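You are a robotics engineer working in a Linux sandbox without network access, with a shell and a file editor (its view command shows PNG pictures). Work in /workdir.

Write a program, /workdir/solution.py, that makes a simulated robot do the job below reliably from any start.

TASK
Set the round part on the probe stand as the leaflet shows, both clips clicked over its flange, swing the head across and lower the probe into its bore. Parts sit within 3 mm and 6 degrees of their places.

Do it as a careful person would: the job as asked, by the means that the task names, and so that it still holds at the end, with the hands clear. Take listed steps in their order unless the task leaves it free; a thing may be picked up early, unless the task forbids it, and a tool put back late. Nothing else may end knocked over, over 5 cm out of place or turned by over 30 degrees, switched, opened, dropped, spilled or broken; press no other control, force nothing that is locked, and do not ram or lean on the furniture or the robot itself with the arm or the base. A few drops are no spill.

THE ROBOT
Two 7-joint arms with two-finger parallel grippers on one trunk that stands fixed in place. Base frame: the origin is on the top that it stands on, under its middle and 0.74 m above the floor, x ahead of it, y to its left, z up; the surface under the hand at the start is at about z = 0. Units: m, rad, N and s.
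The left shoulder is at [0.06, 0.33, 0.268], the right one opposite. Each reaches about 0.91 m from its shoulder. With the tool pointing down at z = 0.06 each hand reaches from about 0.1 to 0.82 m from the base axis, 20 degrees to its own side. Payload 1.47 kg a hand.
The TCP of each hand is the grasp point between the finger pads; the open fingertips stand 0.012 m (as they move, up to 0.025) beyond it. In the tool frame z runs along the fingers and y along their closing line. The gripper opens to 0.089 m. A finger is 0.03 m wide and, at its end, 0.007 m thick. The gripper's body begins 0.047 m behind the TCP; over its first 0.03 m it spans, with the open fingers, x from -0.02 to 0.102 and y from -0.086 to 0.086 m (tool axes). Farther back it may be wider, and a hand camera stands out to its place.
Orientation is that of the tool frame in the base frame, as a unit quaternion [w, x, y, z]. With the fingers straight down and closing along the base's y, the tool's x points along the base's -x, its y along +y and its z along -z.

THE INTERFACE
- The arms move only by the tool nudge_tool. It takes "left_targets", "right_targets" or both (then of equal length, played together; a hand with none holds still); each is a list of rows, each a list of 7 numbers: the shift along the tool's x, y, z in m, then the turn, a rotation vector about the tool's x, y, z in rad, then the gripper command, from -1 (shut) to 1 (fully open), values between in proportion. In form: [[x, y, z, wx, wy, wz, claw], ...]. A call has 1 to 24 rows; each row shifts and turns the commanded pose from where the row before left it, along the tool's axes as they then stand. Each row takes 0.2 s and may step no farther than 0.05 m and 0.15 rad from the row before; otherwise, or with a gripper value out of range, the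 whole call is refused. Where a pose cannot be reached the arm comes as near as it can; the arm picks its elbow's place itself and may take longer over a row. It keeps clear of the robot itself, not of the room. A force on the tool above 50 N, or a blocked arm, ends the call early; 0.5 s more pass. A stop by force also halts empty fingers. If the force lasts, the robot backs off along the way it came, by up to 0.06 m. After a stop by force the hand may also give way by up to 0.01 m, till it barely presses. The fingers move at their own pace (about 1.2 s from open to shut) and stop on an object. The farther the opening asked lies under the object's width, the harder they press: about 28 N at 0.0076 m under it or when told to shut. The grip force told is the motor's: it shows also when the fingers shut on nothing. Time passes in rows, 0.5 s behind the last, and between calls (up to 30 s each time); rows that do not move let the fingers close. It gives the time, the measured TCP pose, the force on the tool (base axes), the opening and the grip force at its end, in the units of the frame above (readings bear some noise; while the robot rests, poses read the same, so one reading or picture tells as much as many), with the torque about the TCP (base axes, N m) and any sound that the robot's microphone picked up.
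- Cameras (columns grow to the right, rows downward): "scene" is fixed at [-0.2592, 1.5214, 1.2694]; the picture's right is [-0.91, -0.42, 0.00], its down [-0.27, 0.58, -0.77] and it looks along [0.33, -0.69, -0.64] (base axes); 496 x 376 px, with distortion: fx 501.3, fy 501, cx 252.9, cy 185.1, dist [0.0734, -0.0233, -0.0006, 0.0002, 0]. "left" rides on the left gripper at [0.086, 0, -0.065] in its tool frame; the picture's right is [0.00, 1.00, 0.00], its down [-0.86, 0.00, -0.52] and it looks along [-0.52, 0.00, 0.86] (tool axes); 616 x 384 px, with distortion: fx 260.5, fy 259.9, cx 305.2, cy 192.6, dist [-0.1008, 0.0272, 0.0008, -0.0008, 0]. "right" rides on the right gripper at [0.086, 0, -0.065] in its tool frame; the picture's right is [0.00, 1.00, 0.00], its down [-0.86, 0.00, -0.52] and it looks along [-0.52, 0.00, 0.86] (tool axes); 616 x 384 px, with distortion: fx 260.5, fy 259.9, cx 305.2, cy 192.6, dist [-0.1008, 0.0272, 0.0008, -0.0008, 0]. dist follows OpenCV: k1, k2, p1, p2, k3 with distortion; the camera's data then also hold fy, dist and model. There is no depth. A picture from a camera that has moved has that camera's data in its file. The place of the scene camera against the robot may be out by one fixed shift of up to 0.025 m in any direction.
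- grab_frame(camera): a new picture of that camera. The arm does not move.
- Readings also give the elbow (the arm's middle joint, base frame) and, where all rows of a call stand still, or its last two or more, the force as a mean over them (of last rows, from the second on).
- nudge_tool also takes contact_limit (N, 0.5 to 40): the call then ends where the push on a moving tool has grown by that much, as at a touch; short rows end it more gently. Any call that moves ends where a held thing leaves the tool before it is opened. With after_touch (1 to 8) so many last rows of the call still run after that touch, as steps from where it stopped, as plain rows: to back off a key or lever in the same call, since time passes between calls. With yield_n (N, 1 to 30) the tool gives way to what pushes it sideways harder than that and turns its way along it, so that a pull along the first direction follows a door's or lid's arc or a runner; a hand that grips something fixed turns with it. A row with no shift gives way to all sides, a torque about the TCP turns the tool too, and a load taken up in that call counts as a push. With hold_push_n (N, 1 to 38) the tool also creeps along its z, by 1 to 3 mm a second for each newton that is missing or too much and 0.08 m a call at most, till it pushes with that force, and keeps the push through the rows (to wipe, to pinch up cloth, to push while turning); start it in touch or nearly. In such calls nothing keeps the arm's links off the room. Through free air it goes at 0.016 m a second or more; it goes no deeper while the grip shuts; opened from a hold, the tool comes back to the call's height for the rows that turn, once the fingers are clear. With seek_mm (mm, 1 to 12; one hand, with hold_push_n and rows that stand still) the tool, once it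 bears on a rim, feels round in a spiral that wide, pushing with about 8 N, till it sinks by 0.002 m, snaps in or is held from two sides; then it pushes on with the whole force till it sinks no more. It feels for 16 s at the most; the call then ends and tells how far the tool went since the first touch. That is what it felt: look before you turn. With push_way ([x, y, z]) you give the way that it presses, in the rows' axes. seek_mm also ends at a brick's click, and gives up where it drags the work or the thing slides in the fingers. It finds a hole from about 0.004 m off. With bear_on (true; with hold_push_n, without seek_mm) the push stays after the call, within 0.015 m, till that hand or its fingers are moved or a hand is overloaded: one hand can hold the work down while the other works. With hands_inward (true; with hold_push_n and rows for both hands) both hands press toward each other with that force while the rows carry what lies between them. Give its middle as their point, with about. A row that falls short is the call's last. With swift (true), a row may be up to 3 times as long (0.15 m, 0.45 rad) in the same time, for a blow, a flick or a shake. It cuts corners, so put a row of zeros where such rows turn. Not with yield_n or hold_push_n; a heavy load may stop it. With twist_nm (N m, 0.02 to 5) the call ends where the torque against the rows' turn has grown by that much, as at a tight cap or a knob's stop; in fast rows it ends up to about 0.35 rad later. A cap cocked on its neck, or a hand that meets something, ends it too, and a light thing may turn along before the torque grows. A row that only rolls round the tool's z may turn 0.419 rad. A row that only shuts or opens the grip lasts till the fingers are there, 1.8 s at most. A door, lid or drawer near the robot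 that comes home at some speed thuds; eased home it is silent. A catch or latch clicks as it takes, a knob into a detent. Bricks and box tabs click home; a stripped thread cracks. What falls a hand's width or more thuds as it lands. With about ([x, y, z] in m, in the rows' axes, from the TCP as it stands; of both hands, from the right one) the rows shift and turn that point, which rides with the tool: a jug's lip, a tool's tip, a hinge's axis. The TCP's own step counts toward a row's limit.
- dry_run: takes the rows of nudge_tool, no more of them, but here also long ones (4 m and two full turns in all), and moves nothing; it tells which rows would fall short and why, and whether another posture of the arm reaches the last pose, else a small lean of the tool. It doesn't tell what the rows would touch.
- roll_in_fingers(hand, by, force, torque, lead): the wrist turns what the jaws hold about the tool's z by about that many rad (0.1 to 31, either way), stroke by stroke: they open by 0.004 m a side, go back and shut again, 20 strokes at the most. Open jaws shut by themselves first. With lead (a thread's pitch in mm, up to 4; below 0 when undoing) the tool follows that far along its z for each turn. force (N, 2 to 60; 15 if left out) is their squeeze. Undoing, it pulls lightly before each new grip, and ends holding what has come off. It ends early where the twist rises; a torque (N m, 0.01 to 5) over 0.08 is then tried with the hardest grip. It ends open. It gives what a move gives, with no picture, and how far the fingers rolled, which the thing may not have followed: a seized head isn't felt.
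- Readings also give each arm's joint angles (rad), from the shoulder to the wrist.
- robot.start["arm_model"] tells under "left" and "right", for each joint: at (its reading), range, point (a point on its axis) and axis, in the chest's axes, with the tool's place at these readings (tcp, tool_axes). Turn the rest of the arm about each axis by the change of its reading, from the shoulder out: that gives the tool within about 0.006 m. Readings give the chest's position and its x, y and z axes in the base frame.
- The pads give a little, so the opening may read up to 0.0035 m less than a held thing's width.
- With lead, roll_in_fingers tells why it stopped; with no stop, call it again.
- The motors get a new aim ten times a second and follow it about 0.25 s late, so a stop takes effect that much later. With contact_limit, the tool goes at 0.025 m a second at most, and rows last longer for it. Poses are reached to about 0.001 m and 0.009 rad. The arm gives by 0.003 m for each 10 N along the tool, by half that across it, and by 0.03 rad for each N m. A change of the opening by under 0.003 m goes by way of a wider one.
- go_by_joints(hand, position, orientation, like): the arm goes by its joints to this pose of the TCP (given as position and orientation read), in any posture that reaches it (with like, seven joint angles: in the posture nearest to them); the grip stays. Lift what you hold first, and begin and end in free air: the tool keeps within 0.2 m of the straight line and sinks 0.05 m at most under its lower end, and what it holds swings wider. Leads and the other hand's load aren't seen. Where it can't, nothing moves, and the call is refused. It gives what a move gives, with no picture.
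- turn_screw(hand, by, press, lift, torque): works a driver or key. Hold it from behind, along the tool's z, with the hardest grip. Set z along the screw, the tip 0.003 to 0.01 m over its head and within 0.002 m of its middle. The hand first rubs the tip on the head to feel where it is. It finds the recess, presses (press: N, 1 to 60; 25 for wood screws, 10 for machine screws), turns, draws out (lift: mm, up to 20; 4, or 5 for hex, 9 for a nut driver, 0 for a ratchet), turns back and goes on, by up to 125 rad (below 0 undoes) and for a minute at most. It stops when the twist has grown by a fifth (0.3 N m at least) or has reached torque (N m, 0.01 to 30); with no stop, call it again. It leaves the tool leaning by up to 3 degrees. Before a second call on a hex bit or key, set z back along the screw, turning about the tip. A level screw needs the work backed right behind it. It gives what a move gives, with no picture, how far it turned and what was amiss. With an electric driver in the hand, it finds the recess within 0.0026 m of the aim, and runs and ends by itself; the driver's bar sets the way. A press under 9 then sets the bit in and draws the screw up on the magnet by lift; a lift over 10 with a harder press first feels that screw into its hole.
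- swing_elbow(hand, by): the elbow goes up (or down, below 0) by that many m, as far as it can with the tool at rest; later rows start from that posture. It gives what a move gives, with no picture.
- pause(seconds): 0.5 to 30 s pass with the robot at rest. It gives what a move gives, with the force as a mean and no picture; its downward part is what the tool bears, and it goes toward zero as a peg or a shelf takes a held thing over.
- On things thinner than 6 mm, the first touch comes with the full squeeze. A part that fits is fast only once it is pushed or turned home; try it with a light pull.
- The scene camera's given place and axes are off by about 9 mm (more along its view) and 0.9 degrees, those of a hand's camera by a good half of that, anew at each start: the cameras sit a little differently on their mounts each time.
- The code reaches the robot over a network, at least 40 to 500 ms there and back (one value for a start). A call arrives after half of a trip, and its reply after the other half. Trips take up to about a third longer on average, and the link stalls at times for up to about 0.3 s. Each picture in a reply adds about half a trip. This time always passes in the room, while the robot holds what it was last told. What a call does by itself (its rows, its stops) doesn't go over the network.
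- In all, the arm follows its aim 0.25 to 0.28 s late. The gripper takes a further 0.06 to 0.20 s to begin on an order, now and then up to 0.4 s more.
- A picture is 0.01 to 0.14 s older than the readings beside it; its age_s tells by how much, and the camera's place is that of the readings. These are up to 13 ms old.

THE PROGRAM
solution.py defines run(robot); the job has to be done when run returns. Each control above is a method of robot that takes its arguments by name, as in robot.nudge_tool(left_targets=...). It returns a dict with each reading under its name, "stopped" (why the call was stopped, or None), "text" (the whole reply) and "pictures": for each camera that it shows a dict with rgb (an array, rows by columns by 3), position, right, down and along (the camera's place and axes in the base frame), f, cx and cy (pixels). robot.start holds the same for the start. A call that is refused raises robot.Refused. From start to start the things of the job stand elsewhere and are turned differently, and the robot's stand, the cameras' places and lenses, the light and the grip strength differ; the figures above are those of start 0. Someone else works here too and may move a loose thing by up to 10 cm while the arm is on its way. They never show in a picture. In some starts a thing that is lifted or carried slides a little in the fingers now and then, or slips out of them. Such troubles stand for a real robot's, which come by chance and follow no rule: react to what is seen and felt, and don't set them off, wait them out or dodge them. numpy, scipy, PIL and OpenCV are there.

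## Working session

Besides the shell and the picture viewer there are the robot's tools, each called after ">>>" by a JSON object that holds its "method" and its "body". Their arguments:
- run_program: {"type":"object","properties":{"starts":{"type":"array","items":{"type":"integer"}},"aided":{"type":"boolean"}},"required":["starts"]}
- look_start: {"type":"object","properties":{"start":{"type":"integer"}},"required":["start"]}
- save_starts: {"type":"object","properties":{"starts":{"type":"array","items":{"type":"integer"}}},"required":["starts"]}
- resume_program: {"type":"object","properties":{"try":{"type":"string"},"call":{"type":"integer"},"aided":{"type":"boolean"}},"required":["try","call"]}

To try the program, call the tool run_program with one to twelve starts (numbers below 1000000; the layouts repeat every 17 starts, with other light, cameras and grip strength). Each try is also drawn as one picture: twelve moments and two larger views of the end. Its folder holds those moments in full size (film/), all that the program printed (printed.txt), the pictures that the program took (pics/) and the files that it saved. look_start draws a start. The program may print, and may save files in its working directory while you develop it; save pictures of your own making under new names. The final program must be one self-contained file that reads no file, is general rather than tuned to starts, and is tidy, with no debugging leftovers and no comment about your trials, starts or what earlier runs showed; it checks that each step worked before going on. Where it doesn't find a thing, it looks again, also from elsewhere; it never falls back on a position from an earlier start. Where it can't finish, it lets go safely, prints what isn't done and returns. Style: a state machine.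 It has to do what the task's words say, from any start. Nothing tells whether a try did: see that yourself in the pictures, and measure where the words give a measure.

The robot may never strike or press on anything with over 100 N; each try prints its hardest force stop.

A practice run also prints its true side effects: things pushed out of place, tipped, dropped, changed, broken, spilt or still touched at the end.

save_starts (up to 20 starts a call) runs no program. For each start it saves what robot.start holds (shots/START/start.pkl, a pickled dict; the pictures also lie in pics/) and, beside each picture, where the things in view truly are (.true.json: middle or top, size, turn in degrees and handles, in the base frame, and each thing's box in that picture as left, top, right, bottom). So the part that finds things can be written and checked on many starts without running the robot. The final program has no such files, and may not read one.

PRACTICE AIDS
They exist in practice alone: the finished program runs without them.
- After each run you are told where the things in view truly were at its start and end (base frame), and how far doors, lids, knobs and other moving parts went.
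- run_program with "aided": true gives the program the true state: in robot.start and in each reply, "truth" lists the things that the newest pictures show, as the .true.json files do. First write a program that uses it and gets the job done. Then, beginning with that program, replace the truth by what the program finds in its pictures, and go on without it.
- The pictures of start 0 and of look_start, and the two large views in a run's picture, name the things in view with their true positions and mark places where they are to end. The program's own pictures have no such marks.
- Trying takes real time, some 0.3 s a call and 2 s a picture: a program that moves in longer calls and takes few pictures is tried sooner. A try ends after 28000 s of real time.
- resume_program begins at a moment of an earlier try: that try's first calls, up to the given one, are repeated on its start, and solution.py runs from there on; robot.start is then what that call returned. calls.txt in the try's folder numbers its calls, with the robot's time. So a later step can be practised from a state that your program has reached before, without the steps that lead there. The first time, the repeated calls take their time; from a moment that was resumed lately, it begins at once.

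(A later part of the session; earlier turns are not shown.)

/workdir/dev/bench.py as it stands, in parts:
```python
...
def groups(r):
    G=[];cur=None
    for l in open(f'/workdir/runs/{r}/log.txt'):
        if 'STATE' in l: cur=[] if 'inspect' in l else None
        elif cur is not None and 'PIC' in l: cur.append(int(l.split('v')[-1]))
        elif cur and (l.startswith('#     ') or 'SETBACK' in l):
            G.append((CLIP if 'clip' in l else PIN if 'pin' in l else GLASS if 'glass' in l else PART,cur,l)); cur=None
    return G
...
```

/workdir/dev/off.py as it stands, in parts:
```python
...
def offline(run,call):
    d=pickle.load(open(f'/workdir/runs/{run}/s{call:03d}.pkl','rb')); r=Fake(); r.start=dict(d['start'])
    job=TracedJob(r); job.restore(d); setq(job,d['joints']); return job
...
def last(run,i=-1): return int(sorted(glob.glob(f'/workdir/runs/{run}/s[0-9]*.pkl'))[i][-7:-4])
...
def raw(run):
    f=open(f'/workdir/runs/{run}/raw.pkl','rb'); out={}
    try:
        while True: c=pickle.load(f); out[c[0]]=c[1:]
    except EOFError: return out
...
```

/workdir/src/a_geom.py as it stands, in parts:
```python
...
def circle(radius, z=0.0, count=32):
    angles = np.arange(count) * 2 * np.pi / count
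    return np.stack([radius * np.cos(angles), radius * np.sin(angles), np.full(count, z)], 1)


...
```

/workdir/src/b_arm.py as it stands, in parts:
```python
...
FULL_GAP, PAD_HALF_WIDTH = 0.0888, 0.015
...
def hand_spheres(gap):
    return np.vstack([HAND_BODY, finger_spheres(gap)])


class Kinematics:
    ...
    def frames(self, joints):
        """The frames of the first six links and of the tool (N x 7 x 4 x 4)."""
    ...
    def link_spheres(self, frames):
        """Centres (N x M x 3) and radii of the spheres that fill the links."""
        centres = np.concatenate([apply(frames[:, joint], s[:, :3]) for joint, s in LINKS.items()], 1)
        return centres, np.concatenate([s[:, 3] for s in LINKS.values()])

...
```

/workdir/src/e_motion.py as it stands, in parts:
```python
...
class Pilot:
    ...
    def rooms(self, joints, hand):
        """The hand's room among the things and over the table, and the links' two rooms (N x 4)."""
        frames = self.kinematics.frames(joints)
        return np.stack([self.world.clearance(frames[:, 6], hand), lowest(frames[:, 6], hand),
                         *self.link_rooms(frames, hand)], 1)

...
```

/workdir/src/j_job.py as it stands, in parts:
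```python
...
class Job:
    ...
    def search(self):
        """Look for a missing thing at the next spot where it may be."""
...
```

>>> {"method": "run_program", "body": {"starts": [114,103,106,110,117,122]}}

```text
start 114: the program ran to its end; ended at 1039 s after 526 calls; force stops 0; side effects: pallet leaflet was pushed out of place; picture: runs/045_start114/film.png
truly, at the start (base frame, m): glass insert middle [0.218, 0.529, 0.007], turned 157.0 degrees; round part middle [0.077, 0.488, 0.012], turned -30.0 degrees; centring pin middle [0.236, 0.14, 0.019], turned 132.0 degrees; centring pin middle [0.477, 0.352, 0.019], turned 106.0 degrees; stage clip middle [0.145, 0.457, 0.01], turned -26.0 degrees; stage clip middle [0.186, 0.274, 0.007], turned -176.0 degrees; blue mandrel middle [0.058, 0.704, 0.025], turned 90.0 degrees; blue mandrel middle [0.112, 0.704, 0.025], turned 90.0 degrees; blue mandrel middle [0.058, 0.65, 0.025], turned 90.0 degrees; datum ball middle [0.166, 0.704, 0.031], turned 90.0 degrees; carrying knob middle [-0.01, 0.718, 0.02], turned 90.0 degrees; blue mandrel middle [0.112, 0.65, 0.025], turned 90.0 degrees; carrying knob middle [-0.01, 0.78, 0.02], turned 90.0 degrees; datum ball middle [0.166, 0.65, 0.031], turned 90.0 degrees; mandrel holder middle [0.139, 0.677, 0.01], turned -90.0 degrees; datum ball middle [0.22, 0.704, 0.031], turned 90.0 degrees
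truly, at the end (base frame, m): glass insert middle [0.263, 0.418, 0.042], turned 180.0 degrees; round part middle [0.077, 0.488, 0.012], turned -30.0 degrees; centring pin middle [0.338, 0.434, 0.028], turned -58.0 degrees; centring pin middle [0.238, 0.443, 0.047], turned 86.0 degrees; centring pin middle [0.299, 0.418, 0.047], turned 21.0 degrees; stage clip middle [0.145, 0.457, 0.01], turned -26.0 degrees; stage clip middle [0.186, 0.274, 0.007], turned -176.0 degrees; small probe head middle [0.37, 0.5, 0.2], slid to 0.0 (shut 0.0, open 0.05); swivel column middle [0.386, 0.418, 0.118], turned to 0.0 degrees (shut 0.0, open 90.0); leaflet middle [0.614, 0.332, 0.133], turned -89.0 degrees; datum ball middle [0.22, 0.704, 0.031], turned 90.0 degrees; datum ball middle [0.166, 0.65, 0.031], turned 90.0 degrees; pin holder middle [0.269, 0.24, 0.01], turned -90.0 degrees; datum ball middle [0.166, 0.704, 0.031], turned 90.0 degrees; mandrel holder middle [0.139, 0.677, 0.01], turned -90.0 degrees; blue mandrel middle [0.112, 0.65, 0.025], turned 90.0 degrees
truly, parts that move: small probe head slides from 0 (shut) to 50 (open) mm: 0 at the start, 0 to 0 on the way, 0 at the end; swivel column turns from 0 (shut) to 90 (open) degrees: 0 at the start, 0 to 0 on the way, 0 at the end
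setback: the centring pin has left the fingers
setback: the centring pin has left the fingers
setback: the centring pin has left the fingers
setback: the centring pin has left the fingers
setback: the fingers cannot get at the centring pin
setback: the fingers cannot get at the centring pin
setback: the fingers cannot get at the centring pin
setback: the fingers cannot get at the centring pin
not done: setting centring pin 3, setting the round part, setting the left clip, setting the right clip, swinging the head across, lowering the probe
real 1308 cpu 250 seated 3

start 103: the program ran to its end; ended at 2621 s after 1490 calls; force stops 0; side effects: none; picture: runs/045_start103/film.png
truly, at the start (base frame, m): glass insert middle [0.248, 0.472, 0.007], turned -74.0 degrees; round part middle [0.412, 0.451, 0.012], turned 124.0 degrees; centring pin middle [0.135, 0.239, 0.019], turned 46.0 degrees; centring pin middle [0.434, 0.239, 0.019], turned -155.0 degrees; centring pin middle [0.364, 0.024, 0.019], turned -148.0 degrees; stage clip middle [0.167, 0.078, 0.007], turned 103.0 degrees; stage clip middle [0.134, 0.111, 0.007], turned -176.0 degrees; small probe head middle [0.37, 0.4, 0.2], slid to 0.0 (shut 0.0, open 0.05); swivel column middle [0.386, 0.318, 0.118], turned to 0.0 degrees (shut 0.0, open 90.0); datum ball middle [0.22, 0.604, 0.031], turned 90.0 degrees; clear window ring middle [0.436, -0.129, 0.004], turned 90.0 degrees; leaflet middle [0.609, 0.245, 0.133], turned -94.0 degrees; leaflet middle [0.393, 0.785, 0.133], turned -90.0 degrees; blue bezel middle [0.276, -0.112, 0.004], turned -90.0 degrees; mandrel holder middle [0.139, 0.577, 0.01], turned -90.0 degrees; pin holder middle [0.229, 0.129, 0.01], turned -60.0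 degrees
truly, at the end (base frame, m): glass insert middle [0.264, 0.317, 0.042], turned -134.0 degrees; round part middle [0.264, 0.316, 0.061], turned -32.0 degrees; centring pin middle [0.3, 0.318, 0.047], turned -174.0 degrees; centring pin middle [0.238, 0.292, 0.047], turned 101.0 degrees; centring pin middle [0.238, 0.344, 0.047], turned -171.0 degrees; stage clip middle [0.264, 0.358, 0.052], turned 0.0 degrees; stage clip middle [0.264, 0.277, 0.052], turned 179.0 degrees; small probe head middle [0.304, 0.302, 0.15], slid to 0.05 (shut 0.0, open 0.05); swivel column middle [0.386, 0.318, 0.118], turned to 90.0 degrees (shut 0.0, open 90.0); blue mandrel middle [0.112, 0.55, 0.025], turned 90.0 degrees; mandrel holder middle [0.139, 0.577, 0.01], turned -90.0 degrees; pin holder middle [0.226, 0.125, 0.01], turned -58.0 degrees; carrying knob middle [-0.01, 0.618, 0.02], turned 90.0 degrees; carrying knob middle [-0.01, 0.68, 0.02], turned 90.0 degrees; leaflet middle [0.393, 0.785, 0.133], turned -90.0 degrees; leaflet middle [0.609, 0.245, 0.133], turned -94.0 degrees
truly, parts that move: small probe head slides from 0 (shut) to 50 (open) mm: 0 at the start, 0 to 50 on the way, 50 at the end; swivel column turns from 0 (shut) to 90 (open) degrees: 0 at the start, 0 to 90 on the way, 90 at the end
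setback: the centring pin has left the fingers
setback: the centring pin has left the fingers
setback: the centring pin has left the fingers
setback: the centring pin has left the fingers
setback: the hand is caught, or has lost its load
setback: the hand is caught, or has lost its load
setback: the arm stopped on its way (stopped (left hand): the held thing left the tool; the commanded pose is now the measured one)
setback: the round part is not where it was
setback: the clip has left the fingers
setback: the clip has left the fingers
setback: the clip has left the fingers
setback: the arm stopped on its way (stopped (left hand): the held thing left the tool; the commanded pose is now the measured one)
setback: the clip does not go into its hole
setback: the right clip does not sit as it should
done: the part is clipped to the stand and the probe is in its bore
real 2891 cpu 410 seated 7

start 106: the program ran to its end; ended at 1138 s after 672 calls; force stops 0; side effects: none; picture: runs/045_start106/film.png
truly, at the start (base frame, m): glass insert middle [0.092, 0.66, 0.007], turned 59.0 degrees; round part middle [0.118, 0.519, 0.012], turned -26.0 degrees; centring pin middle [0.285, 0.243, 0.019], turned 30.0 degrees; centring pin middle [0.232, 0.607, 0.019], turned -133.0 degrees; centring pin middle [0.343, 0.246, 0.019], turned 81.0 degrees; stage clip middle [0.166, 0.419, 0.007], turned 115.0 degrees; stage clip middle [0.408, 0.371, 0.007], turned -109.0 degrees; blue mandrel middle [0.058, 0.75, 0.025], turned 90.0 degrees; blue mandrel middle [0.112, 0.75, 0.025], turned 90.0 degrees; blue mandrel middle [0.058, 0.804, 0.025], turned 90.0 degrees; datum ball middle [0.166, 0.75, 0.031], turned 90.0 degrees; blue mandrel middle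 [0.112, 0.804, 0.025], turned 90.0 degrees; leaflet middle [0.623, -0.115, 0.133], turned -90.0 degrees; datum ball middle [0.166, 0.804, 0.031], turned 90.0 degrees; carrying knob middle [-0.01, 0.818, 0.02], turned 90.0 degrees; clear window ring middle [0.436, 0.071, 0.004], turned 90.0 degrees
truly, at the end (base frame, m): glass insert middle [0.263, 0.518, 0.042], turned 41.0 degrees; round part middle [0.118, 0.519, 0.012], turned -26.0 degrees; centring pin middle [0.3, 0.518, 0.047], turned 69.0 degrees; centring pin middle [0.239, 0.543, 0.047], turned 93.0 degrees; centring pin middle [0.353, 0.55, 0.028], turned -175.0 degrees; stage clip middle [0.166, 0.419, 0.007], turned 115.0 degrees; stage clip middle [0.408, 0.371, 0.007], turned -109.0 degrees; small probe head middle [0.37, 0.6, 0.2], slid to 0.0 (shut 0.0, open 0.05); swivel column middle [0.386, 0.518, 0.118], turned to 0.0 degrees (shut 0.0, open 90.0); datum ball middle [0.166, 0.75, 0.031], turned 90.0 degrees; datum ball middle [0.22, 0.804, 0.031], turned 90.0 degrees; blue mandrel middle [0.112, 0.75, 0.025], turned 90.0 degrees; datum ball middle [0.166, 0.804, 0.031], turned 90.0 degrees; mandrel holder middle [0.139, 0.777, 0.01], turned -90.0 degrees; blue mandrel middle [0.112, 0.804, 0.025], turned 90.0 degrees; blue mandrel middle [0.058, 0.75, 0.025], turned 90.0 degrees
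truly, parts that move: small probe head slides from 0 (shut) to 50 (open) mm: 0 at the start, 0 to 0 on the way, 0 at the end; swivel column turns from 0 (shut) to 90 (open) degrees: 0 at the start, 0 to 0 on the way, 0 at the end
setback: the centring pin has left the fingers
setback: the centring pin has left the fingers
setback: the centring pin has left the fingers
setback: the centring pin has left the fingers
setback: the fingers cannot get at the centring pin
setback: the fingers cannot get at the centring pin
setback: the fingers cannot get at the centring pin
setback: the fingers cannot get at the centring pin
setback: the fingers cannot get at the centring pin
not done: setting centring pin 3, setting the round part, setting the left clip, setting the right clip, swinging the head across, lowering the probe
real 1457 cpu 255 seated 3

start 110: the program ran to its end; ended at 1709 s after 934 calls; force stops 0; side effects: none; picture: runs/045_start110/film.png
truly, at the start (base frame, m): glass insert middle [0.379, 0.482, 0.007], turned 31.0 degrees; round part middle [0.168, 0.769, 0.012], turned -67.0 degrees; centring pin middle [0.239, 0.523, 0.012], turned -69.0 degrees; centring pin middle [0.309, 0.311, 0.019], turned 180.0 degrees; centring pin middle [0.272, 0.348, 0.006], turned 166.0 degrees; stage clip middle [0.244, 0.33, 0.007], turned -178.0 degrees; stage clip middle [0.154, 0.65, 0.007], turned -67.0 degrees; leaflet middle [0.623, -0.015, 0.133], turned -90.0 degrees; blue mandrel middle [0.058, 0.85, 0.025], turned 90.0 degrees; blue mandrel middle [0.112, 0.85, 0.025], turned 90.0 degrees; datum ball middle [0.166, 0.85, 0.031], turned 90.0 degrees; blue mandrel middle [0.058, 0.904, 0.025], turned 90.0 degrees; small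 probe head middle [0.37, 0.7, 0.2], slid to 0.0 (shut 0.0, open 0.05); blue mandrel middle [0.112, 0.904, 0.025], turned 90.0 degrees; clear window ring middle [0.436, 0.171, 0.004], turned 90.0 degrees; lamp housing middle [0.291, -0.015, 0.037], turned -90.0 degrees
truly, at the end (base frame, m): glass insert middle [0.264, 0.618, 0.042], turned 80.0 degrees; round part middle [0.264, 0.615, 0.061], turned -43.0 degrees; centring pin middle [0.239, 0.643, 0.047], turned -47.0 degrees; centring pin middle [0.238, 0.592, 0.047], turned -3.0 degrees; centring pin middle [0.3, 0.618, 0.047], turned -130.0 degrees; stage clip middle [0.102, 0.548, 0.007], turned 116.0 degrees; stage clip middle [0.325, 0.682, 0.04], turned 12.0 degrees; small probe head middle [0.37, 0.7, 0.2], slid to 0.0 (shut 0.0, open 0.05); datum ball middle [0.166, 0.85, 0.031], turned 90.0 degrees; datum ball middle [0.22, 0.904, 0.031], turned 90.0 degrees; datum ball middle [0.166, 0.904, 0.031], turned 90.0 degrees; swivel column middle [0.386, 0.618, 0.118], turned to 0.0 degrees (shut 0.0, open 90.0); blue mandrel middle [0.112, 0.85, 0.025], turned 90.0 degrees; mandrel holder middle [0.139, 0.877, 0.01], turned -90.0 degrees; blue mandrel middle [0.112, 0.904, 0.025], turned 90.0 degrees; blue mandrel middle [0.058, 0.85, 0.025], turned 90.0 degrees
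truly, parts that move: small probe head slides from 0 (shut) to 50 (open) mm: 0 at the start, 0 to 0 on the way, 0 at the end; swivel column turns from 0 (shut) to 90 (open) degrees: 0 at the start, 0 to 0 on the way, 0 at the end
setback: the centring pin has left the fingers
setback: the centring pin has left the fingers
setback: the centring pin has left the fingers
setback: the centring pin has left the fingers
setback: the clip has left the fingers
setback: the clip has left the fingers
setback: the clip has left the fingers
setback: the clip is not where it was
setback: the fingers cannot get at the clip
setback: the fingers cannot get at the clip
setback: the fingers cannot get at the clip
setback: the fingers cannot get at the clip
not done: setting the left clip, setting the right clip, swinging the head across, lowering the probe
real 2104 cpu 384 seated 5

start 117: the program ran to its end; ended at 1753 s after 1086 calls; force stops 0; side effects: none; picture: runs/045_start117/film.png
truly, at the start (base frame, m): glass insert middle [0.218, 0.657, 0.007], turned -125.0 degrees; round part middle [0.389, 0.646, 0.012], turned -152.0 degrees; centring pin middle [0.187, 0.336, 0.019], turned 114.0 degrees; centring pin middle [0.144, 0.462, 0.019], turned -27.0 degrees; centring pin middle [0.442, 0.22, 0.019], turned -34.0 degrees; stage clip middle [0.148, 0.593, 0.016], turned 46.0 degrees; stage clip middle [0.356, 0.318, 0.007], turned 79.0 degrees; clear window ring middle [0.436, 0.071, 0.004], turned 90.0 degrees; blue bezel middle [0.276, 0.088, 0.004], turned -90.0 degrees; blue mandrel middle [0.058, 0.75, 0.025], turned 90.0 degrees; blue mandrel middle [0.112, 0.75, 0.025], turned 90.0 degrees; blue mandrel middle [0.058, 0.804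, 0.025], turned 90.0 degrees; datum ball middle [0.166, 0.75, 0.031], turned 90.0 degrees; blue mandrel middle [0.112, 0.804, 0.025], turned 90.0 degrees; datum ball middle [0.166, 0.804, 0.031], turned 90.0 degrees; carrying knob middle [-0.01, 0.818, 0.02], turned 90.0 degrees
truly, at the end (base frame, m): glass insert middle [0.264, 0.519, 0.042], turned 112.0 degrees; round part middle [0.265, 0.518, 0.061], turned -85.0 degrees; centring pin middle [0.239, 0.544, 0.047], turned 179.0 degrees; centring pin middle [0.3, 0.518, 0.047], turned 71.0 degrees; centring pin middle [0.238, 0.493, 0.047], turned -37.0 degrees; stage clip middle [0.263, 0.478, 0.052], turned -177.0 degrees; stage clip middle [0.264, 0.559, 0.052], turned 0.0 degrees; small probe head middle [0.304, 0.503, 0.15], slid to 0.05 (shut 0.0, open 0.05); swivel column middle [0.386, 0.518, 0.118], turned to 89.8 degrees (shut 0.0, open 90.0); pin holder middle [0.269, 0.34, 0.01], turned -90.0 degrees; datum ball middle [0.166, 0.75, 0.031], turned 90.0 degrees; blue mandrel middle [0.112, 0.75, 0.025], turned 90.0 degrees; datum ball middle [0.22, 0.804, 0.031], turned 90.0 degrees; leaflet middle [0.569, 0.394, 0.133], turned -90.0 degrees; datum ball middle [0.166, 0.804, 0.031], turned 90.0 degrees; mandrel holder middle [0.139, 0.777, 0.01], turned -90.0 degrees
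truly, parts that move: small probe head slides from 0 (shut) to 50 (open) mm: 0 at the start, 0 to 50 on the way, 50 at the end; swivel column turns from 0 (shut) to 90 (open) degrees: 0 at the start, 0 to 90 on the way, 89.8 at the end
setback: the centring pin has left the fingers
setback: the centring pin has left the fingers
setback: the centring pin has left the fingers
setback: the centring pin has left the fingers
setback: the hand is caught, or has lost its load
setback: the clip has left the fingers
setback: the clip has left the fingers
setback: the clip has left the fingers
done: the part is clipped to the stand and the probe is in its bore
real 2070 cpu 282 seated 7

start 122: the program ran to its end; ended at 2330 s after 1483 calls; force stops 0; side effects: none; picture: runs/045_start122/film.png
truly, at the start (base frame, m): glass insert middle [0.205, 0.534, 0.007], turned -24.0 degrees; round part middle [0.109, 0.432, 0.012], turned -171.0 degrees; centring pin middle [0.175, 0.312, 0.019], turned -8.0 degrees; centring pin middle [0.386, 0.234, 0.019], turned -78.0 degrees; centring pin middle [0.312, 0.126, 0.019], turned -60.0 degrees; stage clip middle [0.175, 0.244, 0.007], turned 59.0 degrees; stage clip middle [0.139, 0.164, 0.007], turned 51.0 degrees; blue mandrel middle [0.058, 0.704, 0.025], turned 90.0 degrees; clear window ring middle [0.436, -0.029, 0.004], turned 90.0 degrees; blue mandrel middle [0.112, 0.704, 0.025], turned 90.0 degrees; blue mandrel middle [0.058, 0.65, 0.025], turned 90.0 degrees; datum ball middle [0.166, 0.704, 0.031], turned 90.0 degrees; carrying knob middle [-0.01, 0.718, 0.02], turned 90.0 degrees; blue mandrel middle [0.112, 0.65, 0.025], turned 90.0 degrees; carrying knob middle [-0.01, 0.78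, 0.02], turned 90.0 degrees; datum ball middle [0.166, 0.65, 0.031], turned 90.0 degrees
truly, at the end (base frame, m): glass insert middle [0.264, 0.419, 0.042], turned -60.0 degrees; round part middle [0.384, 0.119, 0.012], turned 39.0 degrees; centring pin middle [0.239, 0.443, 0.047], turned 113.0 degrees; centring pin middle [0.106, 0.37, 0.006], turned -15.0 degrees; centring pin middle [0.299, 0.418, 0.047], turned -77.0 degrees; stage clip middle [0.175, 0.244, 0.007], turned 59.0 degrees; stage clip middle [0.139, 0.164, 0.007], turned 51.0 degrees; lamp housing middle [0.291, -0.215, 0.037], turned -90.0 degrees; blue bezel middle [0.276, -0.012, 0.004], turned -90.0 degrees; clear window ring middle [0.436, -0.029, 0.004], turned 90.0 degrees; leaflet middle [0.623, -0.215, 0.133], turned -90.0 degrees; pin holder middle [0.269, 0.24, 0.01], turned -90.0 degrees
truly, parts that move: small probe head slides from 0 (shut) to 50 (open) mm: 0 at the start, 0 to 0 on the way, 0 at the end; swivel column turns from 0 (shut) to 90 (open) degrees: 0 at the start, 0 to 0 on the way, 0 at the end
setback: the centring pin has left the fingers
setback: the centring pin has left the fingers
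setback: the centring pin has left the fingers
setback: the centring pin has left the fingers
setback: the centring pin is not where it was
setback: the fingers cannot get at the centring pin
setback: the centring pin is not where it was
setback: the centring pin is not where it was
setback: the centring pin is not where it was
setback: the centring pin is not where it was
not done: setting centring pin 3, setting the round part, setting the left clip, setting the right clip, swinging the head across, lowering the probe
real 2820 cpu 527 seated 3
```

```bash
cd /workdir; for r in 114 106; do echo == $r; ./lg 045_start$r | grep '^#' | grep 'DROP\|SHOVE\|SETBACK\|make_room\|# plan\|pin q\|head' | tail -32 | cut -c1-170; done
```

```text
== 114
# SETBACK the centring pin has left the fingers
# centring pin q0.79 mid [126.6 203.9 6. ] tilt 90.0 axis 158 x -112/48
# centring pin q0.47 mid [337.5 445. 28.2] tilt 82.9 axis -138 x 123/53
# centring pin q0.37 mid [298.9 419.6 46.7] tilt 7.3 axis -105 x -28/-2
# centring pin q0.67 mid [298.6 417.8 46.5] tilt 0.0 axis 0 x -21/0
# centring pin q0.81 mid [126.6 203.9 6. ] tilt 90.0 axis 157 x -113/-37
# plan the table [402. 124.] 3.4 lean 20 20 width 12.0 lift [ 0. 0. 45.] at [28.7 -0. 14.7]
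# centring pin q0.80 mid [384.9 116.8 6. ] tilt 90.0 axis -168 x 102/-12
# plan centring pin 2 [238. 443.] 5.1 lean 10 80 width 12.0 lift [-0. 0. 45.] at [-23.7 -0. 27.1]
# DROP centring pin seat [237. 443. 79.]
# SETBACK the centring pin has left the fingers
# centring pin q0.65 mid [336.4 444.4 27.4] tilt 88.2 axis -139 x -57/-77
# centring pin q0.62 mid [237.8 442.4 45.7] tilt 3.0 axis 119 x -95/2
# centring pin q0.60 mid [237.8 442.9 46.5] tilt 0.0 axis 0 x -93/0
# centring pin q0.80 mid [336.6 444.4 26.4] tilt 86.6 axis -138 x -49/-14
# STATE make_room call 393
# SHOVE centring pin q0.80 mid [336.6 444.4 26.4] tilt 86.6 axis -138 x -49/-14 move [ -7. -19. 0.] lean 20 at [338. 479. 47.]
# centring pin q0.80 mid [338. 438.4 26.2] tilt 87.7 axis -147 x -53/61
# STATE make_room call 419
# SHOVE centring pin q0.80 mid [338. 438.4 26.2] tilt 87.7 axis -147 x -53/61 move [ -3. -20. 0.] lean 40 at [338. 471. 50.]
# centring pin q0.63 mid [337.3 433.9 27.5] tilt 85.0 axis -146 x -28/79
# STATE make_room call 444
# SETBACK the fingers cannot get at the centring pin
# centring pin q0.75 mid [336.6 434.1 26.5] tilt 88.1 axis -147 x 123/-20
# STATE make_room call 467
# SETBACK the fingers cannot get at the centring pin
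# centring pin q0.78 mid [336.7 434. 26.7] tilt 87.2 axis -148 x -59/-23
# STATE make_room call 492
# SETBACK the fingers cannot get at the centring pin
# centring pin q0.75 mid [336.7 433.8 26.1] tilt 89.1 axis -148 x -56/62
# STATE make_room call 526
# SETBACK the fingers cannot get at the centring pin
== 106
# centring pin q0.67 mid [305.1 371.2 26.5] tilt 0.0 axis 0 x -178/0
# plan centring pin 1 [300. 519.] 2.8 lean 20 20 width 12.0 lift [ 0. 0. 45.] at [19.2 0. 41.7]
# DROP centring pin seat [300. 519. 73.]
# SETBACK the centring pin has left the fingers
# centring pin q0.74 mid [337.7 458.4 28.4] tilt 77.8 axis 130 x 32/35
# centring pin q0.73 mid [347.1 409.7 6. ] tilt 90.0 axis -171 x -81/-32
# centring pin q0.66 mid [353.1 550.9 27.9] tilt 99.2 axis 92 x 180/15
# centring pin q0.64 mid [337.3 458.6 26.8] tilt 97.3 axis 131 x -131/-48
# plan the table [ 85. 642.] 5.2 lean 10 10 width 12.0 lift [ 13. -26. 47.] at [ 5.7 0. 19.8]
# centring pin q0.75 mid [ 83.7 625.6 6. ] tilt 90.0 axis -93 x 177/28
# plan the table [366. 199.] 1.4 lean 0 0 width 12.0 lift [ 0. -0. 45.] at [21. 0. 21.9]
# centring pin q0.72 mid [372.1 217. 6. ] tilt 90.0 axis 70 x -20/12
# plan the holder [305. 370.] 6.7 lean 60 30 width 12.0 lift [-0. 0. 45.] at [ 1.5 -0. 43.1]
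# centring pin q0.66 mid [305.6 370.6 26.5] tilt 0.0 axis 0 x -106/0
# plan centring pin 1 [300. 519.] 3.8 lean 10 10 width 12.0 lift [ 0. 0. 45.] at [15.6 -0. 42.6]
# centring pin q0.76 mid [346.7 409.2 6. ] tilt 90.0 axis -172 x 98/60
# plan centring pin 2 [239. 544.] 4.5 lean 10 80 width 12.0 lift [-0. 0. 45.] at [-23.7 -0. 27.1]
# centring pin q0.69 mid [353.1 552.2 27.7] tilt 102.9 axis 94 x -174/-10
# STATE make_room call 553
# SETBACK the fingers cannot get at the centring pin
# centring pin q0.69 mid [353.1 551.6 27.4] tilt 94.1 axis 94 x -54/-85
# STATE make_room call 582
# SETBACK the fingers cannot get at the centring pin
# centring pin q0.65 mid [353.1 550.8 28.5] tilt 93.5 axis 94 x 53/85
# STATE make_room call 610
# SETBACK the fingers cannot get at the centring pin
# centring pin q0.69 mid [353.2 550.9 28.1] tilt 91.4 axis 95 x 5/22
# STATE make_room call 642
# SETBACK the fingers cannot get at the centring pin
# centring pin q0.69 mid [353.5 551.2 27.9] tilt 91.3 axis 95 x -174/-47
# STATE make_room call 671
# SETBACK the fingers cannot get at the centring pin
```

```bash
cd /workdir; for r in 110 122; do echo == $r; ./lg 045_start$r | grep '^#' | grep 'DROP\|SHOVE\|SETBACK\|make_room\|# plan\|pin q\|clip q\|head' | tail -36 | cut -c1-170; done
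```

```text
== 110
# DROP clip seat [263. 667. 73.]
# SETBACK the clip has left the fingers
# clip q0.55 mid [263. 659.6 58.3] tilt 38.9 axis -95 x -88/-39
# clip q0.54 mid [244.1 329.3 8.5] tilt 90.2 axis 127 x 37/-8
# clip q0.51 mid [263.2 652.7 57.8] tilt 17.8 axis -104 x -90/-17
# plan the left clip [263. 667.] 1.8 lean 9 10 width 16.0 lift [-4. -0. 45.] at [10. 0. 60.4]
# DROP clip mid [254. 673. 79.]
# SETBACK the clip has left the fingers
# clip q0.54 mid [244.1 329.3 8.5] tilt 90.2 axis 127 x 37/-8
# clip q0.41 mid [308.6 682.2 45.9] tilt 70.3 axis -53 x 35/-8
# clip q0.63 mid [243.8 328.9 7.2] tilt 88.2 axis 128 x 38/-3
# plan the table [108. 659.] 2.6 lean 10 10 width 12.5 lift [ 6. 5. 44.] at [-12. 0. 21.9]
# clip q0.62 mid [ 95.2 635.4 6.9] tilt 86.2 axis -96 x 174/-4
# plan the left clip [263. 667.] 3.4 lean 6 80 width 16.0 lift [-0. 0. 45.] at [-51.9 -0. 27.5]
# DROP clip seat [262. 668. 73.]
# SETBACK the clip has left the fingers
# clip q0.47 mid [324.7 679.7 39.3] tilt 140.8 axis -36 x 87/-24
# clip q0.42 mid [282.6 651.6 50.9] tilt 80.4 axis -7 x -105/39
# clip q0.41 mid [282.2 652.5 52.3] tilt 84.5 axis -9 x -104/40
# STATE make_room call 769
# SHOVE clip q0.41 mid [282.2 652.5 52.3] tilt 84.5 axis -9 x -104/40 move [ 8. -18. 0.] lean 20 at [262. 696. 68.]
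# clip q0.43 mid [286.7 642.1 48.5] tilt 94.9 axis -2 x -93/-3
# plan the table [108. 671.] 17.5 lean 27 27 width 16.0 lift [-0. -8. 44.] at [50.1 0. 0.2]
# SETBACK the clip is not where it was
# clip q0.54 mid [324.1 681.2 39.7] tilt 138.8 axis -39 x 83/-25
# STATE make_room call 851
# SETBACK the fingers cannot get at the clip
# clip q0.52 mid [323.9 681.2 39.9] tilt 137.9 axis -36 x 84/-24
# STATE make_room call 879
# SETBACK the fingers cannot get at the clip
# clip q0.50 mid [324. 681.4 39.9] tilt 139.4 axis -39 x 84/-25
# STATE make_room call 907
# SETBACK the fingers cannot get at the clip
# clip q0.49 mid [324. 681.3 39.7] tilt 137.0 axis -38 x 83/-25
# STATE make_room call 934
# SETBACK the fingers cannot get at the clip
== 122
# DROP centring pin seat [239. 392. 79.]
# SETBACK the centring pin has left the fingers
# centring pin q0.61 mid [109.9 383.2 6. ] tilt 90.0 axis 80 x 170/9
# centring pin q0.68 mid [110.2 383.6 6. ] tilt 90.0 axis 79 x -11/-16
# STATE make_room call 406
# plan the table [384. 120.] 2.4 lean 30 30 width 36.6 lift [-0. 0. 45.] at [20. -0. 35.]
# centring pin q0.63 mid [110.1 382. 6. ] tilt 90.0 axis 79 x -11/44
# STATE make_room call 468
# SHOVE centring pin q0.63 mid [110.1 382. 6. ] tilt 90.0 axis 79 x -11/44 move [ -0. -20. 0.] lean 40 at [119. 429. 25.]
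# SETBACK the centring pin is not where it was
# SETBACK the centring pin is not where it was
# centring pin q0.37 mid [106. 370. 3.3] tilt 73.5 axis 70 x 91/-72
# centring pin q0.31 mid [106.7 369. 6. ] tilt 90.0 axis 77 x 167/-52
# centring pin q0.34 mid [ -5.7 719.1 17.8] tilt 32.5 axis -55 x 47/7
# centring pin q0.34 mid [ -6.9 780.7 18.3] tilt 27.4 axis 23 x 135/11
# centring pin q0.39 mid [ 45.6 762.3 70.2] tilt 65.2 axis 18 x -133/62
# centring pin q0.26 mid [ -8.7 724. 37.6] tilt 15.2 axis -41 x -71/-13
# centring pin q0.41 mid [ 217.9 -216.4 16.9] tilt 142.9 axis -116 x -114/37
# centring pin q0.53 mid [ 217. -217. 14.4] tilt 129.4 axis -110 x 160/-0
# STATE make_room call 828
# SETBACK the fingers cannot get at the centring pin
# SETBACK the centring pin is not where it was
# centring pin q0.50 mid [ 217.5 -217.2 14.2] tilt 53.5 axis 96 x -108/51
# centring pin q0.46 mid [ 219.1 -215.4 20.6] tilt 138.1 axis -111 x -54/26
# centring pin q0.35 mid [ 292.7 -216. 30.7] tilt 130.8 axis -79 x 135/-44
# centring pin q0.37 mid [ 306.5 -224.8 15.8] tilt 136.4 axis -88 x -164/13
# centring pin q0.55 mid [106.2 370.8 2.8] tilt 68.8 axis 73 x -163/55
# SETBACK the centring pin is not where it was
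# centring pin q0.39 mid [323.3 733.1 33.7] tilt 21.5 axis 164 x 172/-21
# centring pin q0.38 mid [323.8 734.9 36.6] tilt 31.9 axis -168 x -39/22
# centring pin q0.27 mid [ 13.3 756.6 56.4] tilt 34.7 axis -74 x -129/-22
# centring pin q0.27 mid [ 13.3 756.6 56.4] tilt 34.7 axis -74 x -129/-22
# centring pin q0.59 mid [ 217.5 -213.5 18. ] tilt 118.5 axis -91 x -17/28
# SETBACK the centring pin is not where it was
# centring pin q0.53 mid [ 218.5 -220.6 12.4] tilt 61.4 axis 99 x -170/3
# SETBACK the centring pin is not where it was
```

View /workdir/runs/045_start114/film.png

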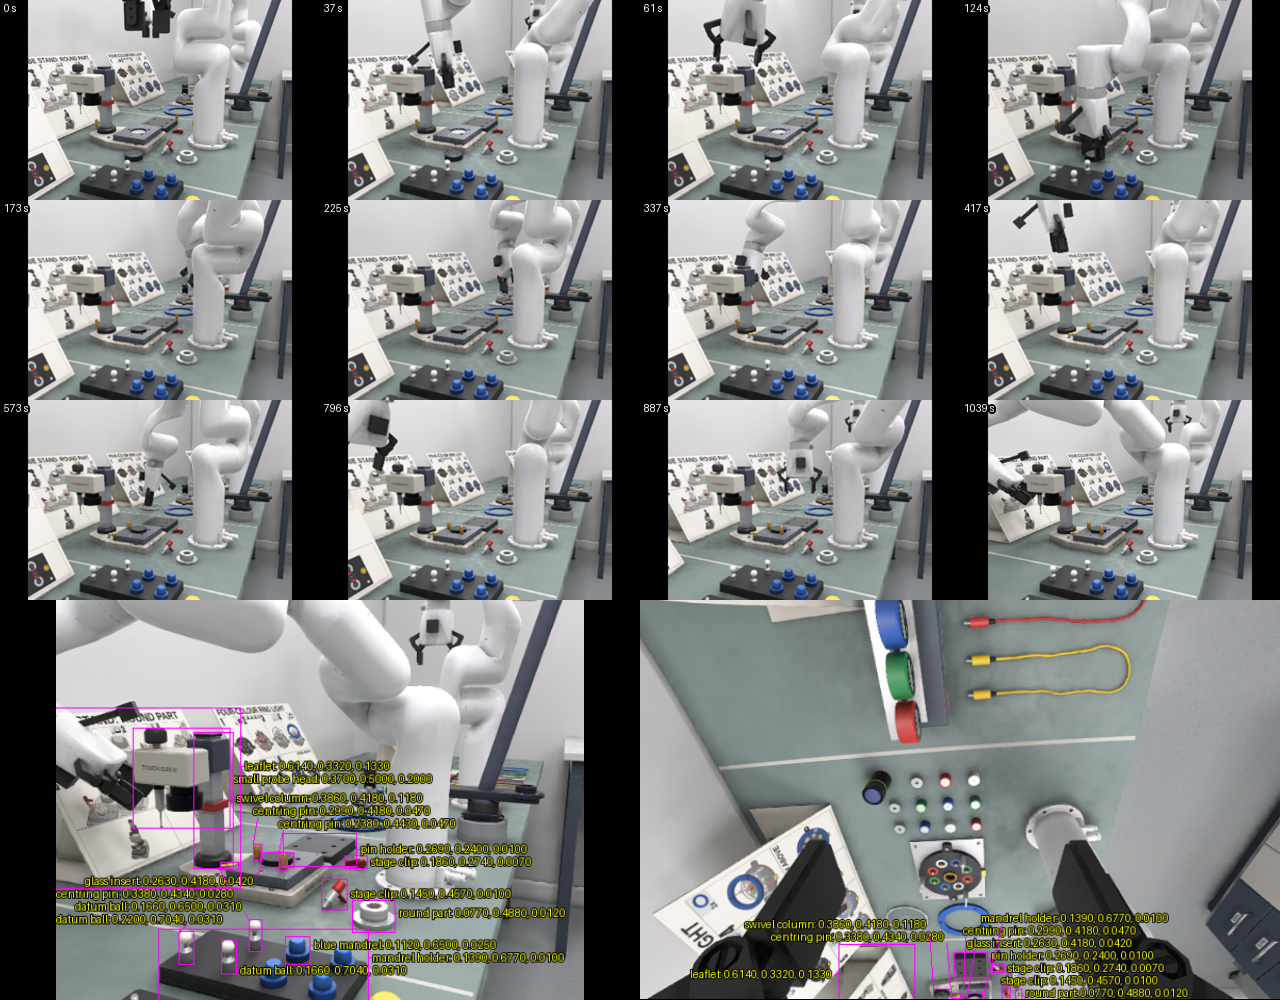

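```bash
cd /workdir; ls runs/045_start114/film; python - <<'EOF'
import re
for l in open('/workdir/runs/045_start114/log.txt'):
    m=re.search(r'-> \[\s*([-\d.]+)\s+([-\d.]+)\s+([-\d.]+)\s*\] F \[(.*?)\]',l)
    if m:
        x,y,z=map(float,m.groups()[:3]); F=[float(v) for v in m.group(4).split(',')]
        if y>600 or x>480 or max(map(abs,F))>3.5 and 'go_by' in l or 'heard' in l: print(l.strip().replace('go_by_joints','go')[:190])
EOF
```

```text
00_0s.png
01_37s.png
02_61s.png
03_124s.png
04_173s.png
05_225s.png
06_337s.png
07_417s.png
08_573s.png
09_796s.png
10_887s.png
11_1039s.png
1 t1.6 nudge_tool -> [ 68.3 730.4 343.8] F [-0.4, 0.2, -0.4] gap 88.9 0.1
2 t3.1 nudge3 [  0.    0.  -36.2] c1.00  -> [ 68.1 730.9 379.8] F [-0.5, 0.4, -0.1] gap 88.9 0.1
3 t7.3 go -> [ 68.2 730.7 379.8] F [0.9, 0.1, -0.5] gap 88.9 0.1
4 t9.7 go -> [196.6 720.  348.5] F [-0.2, -0.1, 0.7] gap 88.9 0.1 [-1.3 -0.1  0.3  1.8 -0.3  1.6  2.1]
25 t41.7 go -> [276.5 664.  334.7] F [-0.4, 0.2, -0.8] gap 88.9 0.1 [-0.7 -0.7 -0.   2.6 -0.8  0.8 -0.2]
26 t43.5 go -> [309.4 690.8 391.8] F [0.3, -0.4, -0.5] gap 88.9 0.1 [-0.9 -0.7 -0.   2.6 -1.5  0.3 -0.6]
27 t45.2 go -> [314.8 650.1 337.9] F [0.0, 0.2, -0.3] gap 88.9 0.2 [-1.1 -0.7 -0.   2.7 -2.1 -0.1 -1. ]
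33 t55.4 go -> [355.  699.1 359.2] F [-1.3, -0.9, -0.5] gap 88.9 0.0 [-1.  -0.5 -0.   2.6 -1.1  0.   0.1]
34 t57.3 go -> [277.8 717.1 262.7] F [-0.4, -0.2, -0.8] gap 88.9 0.1 [-1.  -0.4 -0.1  2.6 -0.4  0.5  0.7]
163 t316.0 go -> [490.9 351.4 106.6] F [0.4, 0.6, -0.3] gap 89.1 0.0 [ 1.6  0.4 -1.6  2.5  0.8  0.7  2.5]
165 t318.5 go -> [508.3 256.7 189.1] F [-1.0, 0.3, 0.2] gap 89.1 0.0 [ 1.5  0.1 -1.4  2.1  0.2  1.   2.1]
166 t320.1 go -> [503.  265.7 187.2] F [0.4, 0.4, 0.7] gap 89.1 0.1 [ 1.3  0.  -1.2  2.1  0.1  1.1  1.5]
167 t321.8 go -> [500.6 275.7 194.6] F [-0.1, -1.0, -0.8] gap 89.1 0.1 [ 1.3 -0.  -1.2  2.1  0.   1.1  1. ] POSTURE [ 1.1 -0.  -1.   2.1  0.   1.1  1. ]
168 t323.4 go -> [499.6 287.2 207.7] F [0.0, -0.5, 0.3] gap 89.1 0.0 [ 0.9 -0.1 -0.8  2.1 -0.1  1.1  0.4]
169 t325.1 go -> [500.6 300.2 229.4] F [-0.2, 0.1, 1.0] gap 89.1 0.1 [ 0.6 -0.1 -0.5  2.1 -0.2  1.1 -0.2]
170 t326.8 go -> [482.2 345.4 147.5] F [0.2, 0.2, -0.6] gap 89.1 0.1 [ 0.6  0.  -0.5  2.2 -0.1  1.  -0.7] POSTURE [ 0.3  0.  -0.3  2.2 -0.1  1.  -0.7]
175 t339.5 go -> [482.  357.9  90.6] F [-0.2, -0.2, -0.5] gap 20.1 0.1 [-0.5  0.   0.4  2.5 -0.3  0.5 -2.2] POSTURE [-0.8  0.   0.8  2.5 -0.3  0.5 -2.2]
177 t343.2 nudge10 [ 7.8 -0.  44.3] c-0.55 {'contact_limit': 4.0} -> [481.5 356.6  46.3] F [-0.9, -0.4, -0.2] gap 20.1 0.1
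178 t344.4 nudge2 [-0.5  0.1  0.2] c-0.55 {'contact_limit': 4.0} -> [482.6 357.2  46.1] F [-0.9, 0.4, 0.8] gap 20.1 0.1
179 t346.0 nudge1 [0. 0. 0.] c-1.00  -> [482.1 357.9  45.5] F [0.0, -0.8, -0.3] gap 11.8 20.3
181 t349.5 nudge8 [ -7.8  -0.  -44.4] c-1.00 {'contact_limit': 13.0} -> [482.2 357.9  91.5] F [-0.2, 0.6, -0.4] gap 11.8 20.3
221 t424.1 go -> [509.8 245.5 333.4] F [-0.4, 0.0, -0.2] gap 88.6 0.1 [ 0.2 -0.5 -0.2  2.5  1.   0.6  0.9]
238 t457.7 go -> [ 90.9 606.3 226.2] F [-0.5, -0.8, -0.1] gap 88.6 0.1 [-0.4 -0.  -0.9  2.1 -0.3  1.8 -0.4]
342 t646.0 go -> [366.  638.5 299. ] F [0.2, -0.2, -0.4] gap 88.9 0.1 [-0.2 -0.7 -0.6  2.7  1.5  0.2  0.4]
343 t647.7 go -> [231.8 634.2 183.7] F [-0.4, -0.1, -0.6] gap 88.9 0.2 [-0.2 -0.7 -0.6  2.8  2.1 -0.4  0.1]
346 t652.5 go -> [246.7 615.6 190.2] F [-0.5, -0.4, 0.4] gap 88.9 0.1 [-0.2 -0.7 -0.5  2.8  2.  -0.4 -0.2]
362 t681.7 go -> [539.3 390.6 313.7] F [-0.1, -0.4, -0.2] gap 88.9 0.0 [-0.1 -0.4  0.1  2.6  0.9  0.1  1.3]
363 t684.2 go -> [386.5 635.1 336.3] F [0.3, -0.4, -0.2] gap 88.9 0.0 [-0.1 -0.5 -0.2  2.6  1.6 -0.4  0.6]
364 t686.0 go -> [149.  603.2 232.3] F [0.0, -0.5, 0.0] gap 88.9 0.0 [-0.1 -0.6 -0.5  2.6  2.3 -1.  -0. ]
397 t758.6 go -> [289.2 601.4 336.3] F [0.4, -0.7, 0.4] gap 0.2 17.7 [ 0.  -0.6 -0.4  2.3 -0.8  1.5  2.3]
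413 t789.4 go -> [485.4 194.  229.8] F [0.2, 0.2, 1.1] gap 88.8 0.0 [ 0.5  0.  -0.1  2.  -0.3  1.3  1.1]
414 t792.2 go -> [512.8 353.  239.7] F [-0.8, -0.5, 0.5] gap 88.8 0.0 [ 0.3 -0.1 -0.3  2.1 -0.2  1.1  0.4]
415 t794.0 go -> [481.5 518.6 253.2] F [0.3, -0.1, 0.1] gap 88.8 0.0 [ 0.  -0.1 -0.4  2.1 -0.1  1.  -0.4]
416 t795.9 go -> [386.8 668.  265.9] F [0.7, 0.1, 0.6] gap 88.8 0.0 [-0.3 -0.2 -0.6  2.2  0.   0.9 -1.1]
417 t798.5 go -> [236.2 775.4 275.9] F [0.2, 0.4, -0.3] gap 88.8 0.1 [-0.5 -0.3 -0.7  2.3  0.1  0.7 -1.8]
421 t819.5 go -> [242.4 621.9 106. ] F [-0.2, -0.2, -0.8] gap 0.0 16.8 [-0.6 -0.2 -0.6  2.6  0.5  0.8 -2.2]
422 t821.0 go -> [280.9 678.   85.5] F [0.4, 0.1, -0.9] gap 0.0 16.9 [-0.6 -0.  -0.4  2.6  0.2  0.4 -1.8]
423 t822.8 go -> [280.8 726.5  84.3] F [0.2, 0.9, 0.8] gap 0.0 17.3 [-0.5  0.1 -0.6  2.7 -0.2 -0.3 -1.4]
424 t824.9 go -> [258.4 697.1 113. ] F [0.1, -0.1, -0.5] gap 0.0 16.7 [-0.3  0.5 -1.3  2.7 -1.2 -1.  -0.8]
425 t826.0 go -> [261.7 638.   88.7] F [-0.2, -0.8, 0.5] gap 0.0 17.2 [-0.3  0.5 -1.3  2.7 -1.4 -1.1 -0.9]
432 t844.0 go -> [251.2 627.   80.5] F [0.7, 0.0, -0.4] gap 0.0 17.0 [-0.5  0.3 -1.1  2.8 -1.5 -0.8  0.2]
433 t845.5 go -> [270.3 655.8  77.7] F [0.6, -0.3, 0.6] gap 0.0 17.1 [-0.5  0.2 -1.   2.6 -1.5 -0.6  0.6]
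434 t847.2 go -> [349.  740.4 155.1] F [-0.1, -0.5, 0.3] gap 0.0 17.1 [-0.5  0.2 -0.8  2.4 -1.4 -0.5  1.2]
435 t848.7 go -> [489.7 675.  200.8] F [0.2, 0.9, 0.3] gap 0.0 17.4 [-0.2  0.  -0.5  2.3 -1.3  0.   1.6]
436 t850.4 go -> [517.4 363.7 187.4] F [-1.2, 0.1, 0.1] gap 0.0 17.3 [ 0.  -0.2 -0.   2.6 -1.1  0.5  2.3]
459 t900.8 go -> [197.7 607.1 192.2] F [0.3, 0.5, -0.6] gap 88.8 0.1 [-0.2 -0.3 -0.8  2.3 -0.2  1.4 -1.2]
460 t902.4 go -> [219.8 684.1 275.2] F [0.1, -1.0, 0.0] gap 88.8 0.0 [-0.1 -0.3 -0.7  2.2 -0.6  1.4 -0.7]
462 t907.2 go -> [522.1 219.9 425.4] F [-0.4, -0.9, 0.4] gap 88.8 0.0 [ 0.4 -0.5 -0.   2.2 -0.7  0.8  1.2]
488 t964.1 go -> [267.4 609.9 264.4] F [0.6, -0.4, 0.0] gap 88.8 0.1 [-0.5 -0.5 -0.7  2.4  0.3  1.2 -0.3]
489 t966.1 go -> [153.7 658.9 244.1] F [0.6, 1.0, 0.4] gap 88.8 0.0 [-0.8 -0.6 -0.9  2.5  0.5  1.1 -1.1]
523 t1034.2 go -> [257.9 601.4 160.6] F [0.1, -0.5, -1.2] gap 88.8 0.1 [-1.   0.2 -0.2  2.   0.3  1.6 -2.7]
524 t1036.3 go -> [414.2 628.5  87.9] F [-0.2, 0.1, -0.8] gap 88.8 0.0 the left wrist leant on something, up to 7 N [-0.9  1.1  0.5  1.  -0.3  2.1 -2.6]
```

```bash
cd /workdir; export OMP_NUM_THREADS=1; ./lg 045_start114 518 526 | cut -c1-200; grep -l "leant" runs/0[34]*/log.txt; cat > t2.py <<'EOF'
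exec(open('/workdir/dev/off.py').read())
R=raw('045_start114'); print(sorted(int(f[-7:-4]) for f in glob.glob('runs/045_start114/s[0-9]*.pkl'))[-4:])
job=offline('045_start114',last('045_start114',-2))
hand=hand_spheres(FULL_GAP)
for a,b in ((522,523),(523,524),(524,525)):
    qa=np.array(R[a][2]['left_joint angles']) if a in R else None
    if qa is None or b not in R: continue
    qb=np.array(R[b][1]['like']); Q=np.linspace(qa,qb,9); print(a,b,(job.pilot.rooms(Q,hand)*1e3).round().T)
    F=job.arm.kinematics.frames(Q); print((F[-1,:,:3,3]*1e3).round())
H=job.world.clutter.heights; C=job.world.clutter
free=C.field>0; top=(~free).sum(2)*C.CELL
im=np.hstack([H,top]); im=cv2.applyColorMap((im/0.3*255).clip(0,255).astype(np.uint8),cv2.COLORMAP_JET)
im=cv2.resize(im,None,fx=3,fy=3,interpolation=0)
F=job.arm.kinematics.frames(np.array(R[524][2]['left_joint angles'])); c,r=job.arm.kinematics.link_spheres(F)
for p,rr in zip(c[0],r):
    u=((p-C.CORNER)/C.CELL*3)
    cv2.circle(im,(int(u[1])+236*3,int(u[0])),int(rr/C.CELL*3),(255,255,255),1)
cv2.imwrite('pics/a.png',im); print((c[0][-12:]*1e3).round())
EOF
python t2.py; cp runs/045_start114/film/11_1039s.png pics/b.png
```

```text
518 t1027.2 go -> [199.1 507.6 114.8] F [-1.0, 0.5, 0.2] gap 88.8 0.0 [-0.8 -0.2 -0.7 2.7 0.5 1.3 -1.5]
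519 t1028.8 go -> [230.3 511.1 107.7] F [-0.6, 0.4, 0.5] gap 88.8 0.2 [-0.8 -0.1 -0.6 2.7 0.6 1.2 -2.1]
520 t1030.5 go -> [260.8 509.6 98.8] F [-0.5, 0.7, 0.0] gap 88.8 0.0 [-0.7 -0.1 -0.6 2.7 0.8 1.2 -2.6]
521 PIC v104
522 t1032.5 go -> [247.7 555.7 133.8] F [-0.7, 0.6, 0.3] gap 88.8 0.0 [-0.7 0. -0.6 2.4 0.6 1.4 -2.6]
523 t1034.2 go -> [257.9 601.4 160.6] F [0.1, -0.5, -1.2] gap 88.8 0.1 [-1. 0.2 -0.2 2. 0.3 1.6 -2.7]
524 t1036.3 go -> [414.2 628.5 87.9] F [-0.2, 0.1, -0.8] gap 88.8 0.0 the left wrist leant on something, up to 7 N [-0.9 1.1 0.5 1. -0.3 2.1 -2.6]
525 t1038.4 go -> [457. 504.5 153.7] F [0.0, 0.0, 0.0] gap 88.8 0.1 [-0.9 0.8 0.7 1.3 -0.2 2. -2.8]
526 PIC v105
# centring pin q0.75 mid [336.7 433.8 26.1] tilt 89.1 axis -148 x -56/62
# STATE plan call 526
# STATE make_room call 526
# SETBACK the fingers cannot get at the centring pin
# STATE recover call 526
runs/045_start114/log.txt
[479, 492, 508, 526]
522 523 [[ 24.  25.  26.  27.  27.  28.  29.  29.  30.]
 [114. 117. 120. 122. 125. 127. 129. 132. 135.]
 [ 30.  30.  30.  30.  30.  30.  30.  30.  30.]
 [114. 114. 114. 114. 114. 115. 115. 115. 115.]]
[[ 60. 330. 268.]
 [ 60. 330. 268.]
 [117. 431. 542.]
 [117. 431. 542.]
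 [243. 721. 389.]
 [243. 721. 389.]
 [258. 601. 160.]]
523 524 [[ 30.  26.  23.  24.  20.  17.  16.  23.  30.]
 [135. 126. 117. 107.  97.  87.  77.  66.  54.]
 [ 30.  30.  30.  30.  30.  30.  30.  30.  30.]
 [115. 115. 116. 111. 104.  97.  90.  82.  75.]]
[[ 60. 330. 268.]
 [ 60. 330. 268.]
 [248. 539. 367.]
 [248. 539. 367.]
 [533. 730. 293.]
 [533. 730. 293.]
 [414. 628.  88.]]
524 525 [[ 30.  28.  25.  24.  22.  22.  23.  19.  16.]
 [ 54.  64.  74.  84.  95. 105. 115. 126. 136.]
 [ 30.  30.  30.  30.  30.  30.  30.  24.  13.]
 [ 75.  75.  75.  74.  74.  74.  74.  74.  74.]]
[[ 60. 330. 268.]
 [ 60. 330. 268.]
 [240. 504. 429.]
 [240. 504. 429.]
 [571. 602. 365.]
 [571. 602. 365.]
 [458. 504. 154.]]
[[434. 744. 320.]
 [464. 765. 304.]
 [500. 785. 285.]
 [520. 751. 290.]
 [537. 723. 294.]
 [554. 696. 298.]
 [565. 721. 265.]
 [542. 705. 244.]
 [577. 748. 234.]
 [556. 733. 215.]
 [535. 717. 196.]
 [513. 701. 176.]]
```

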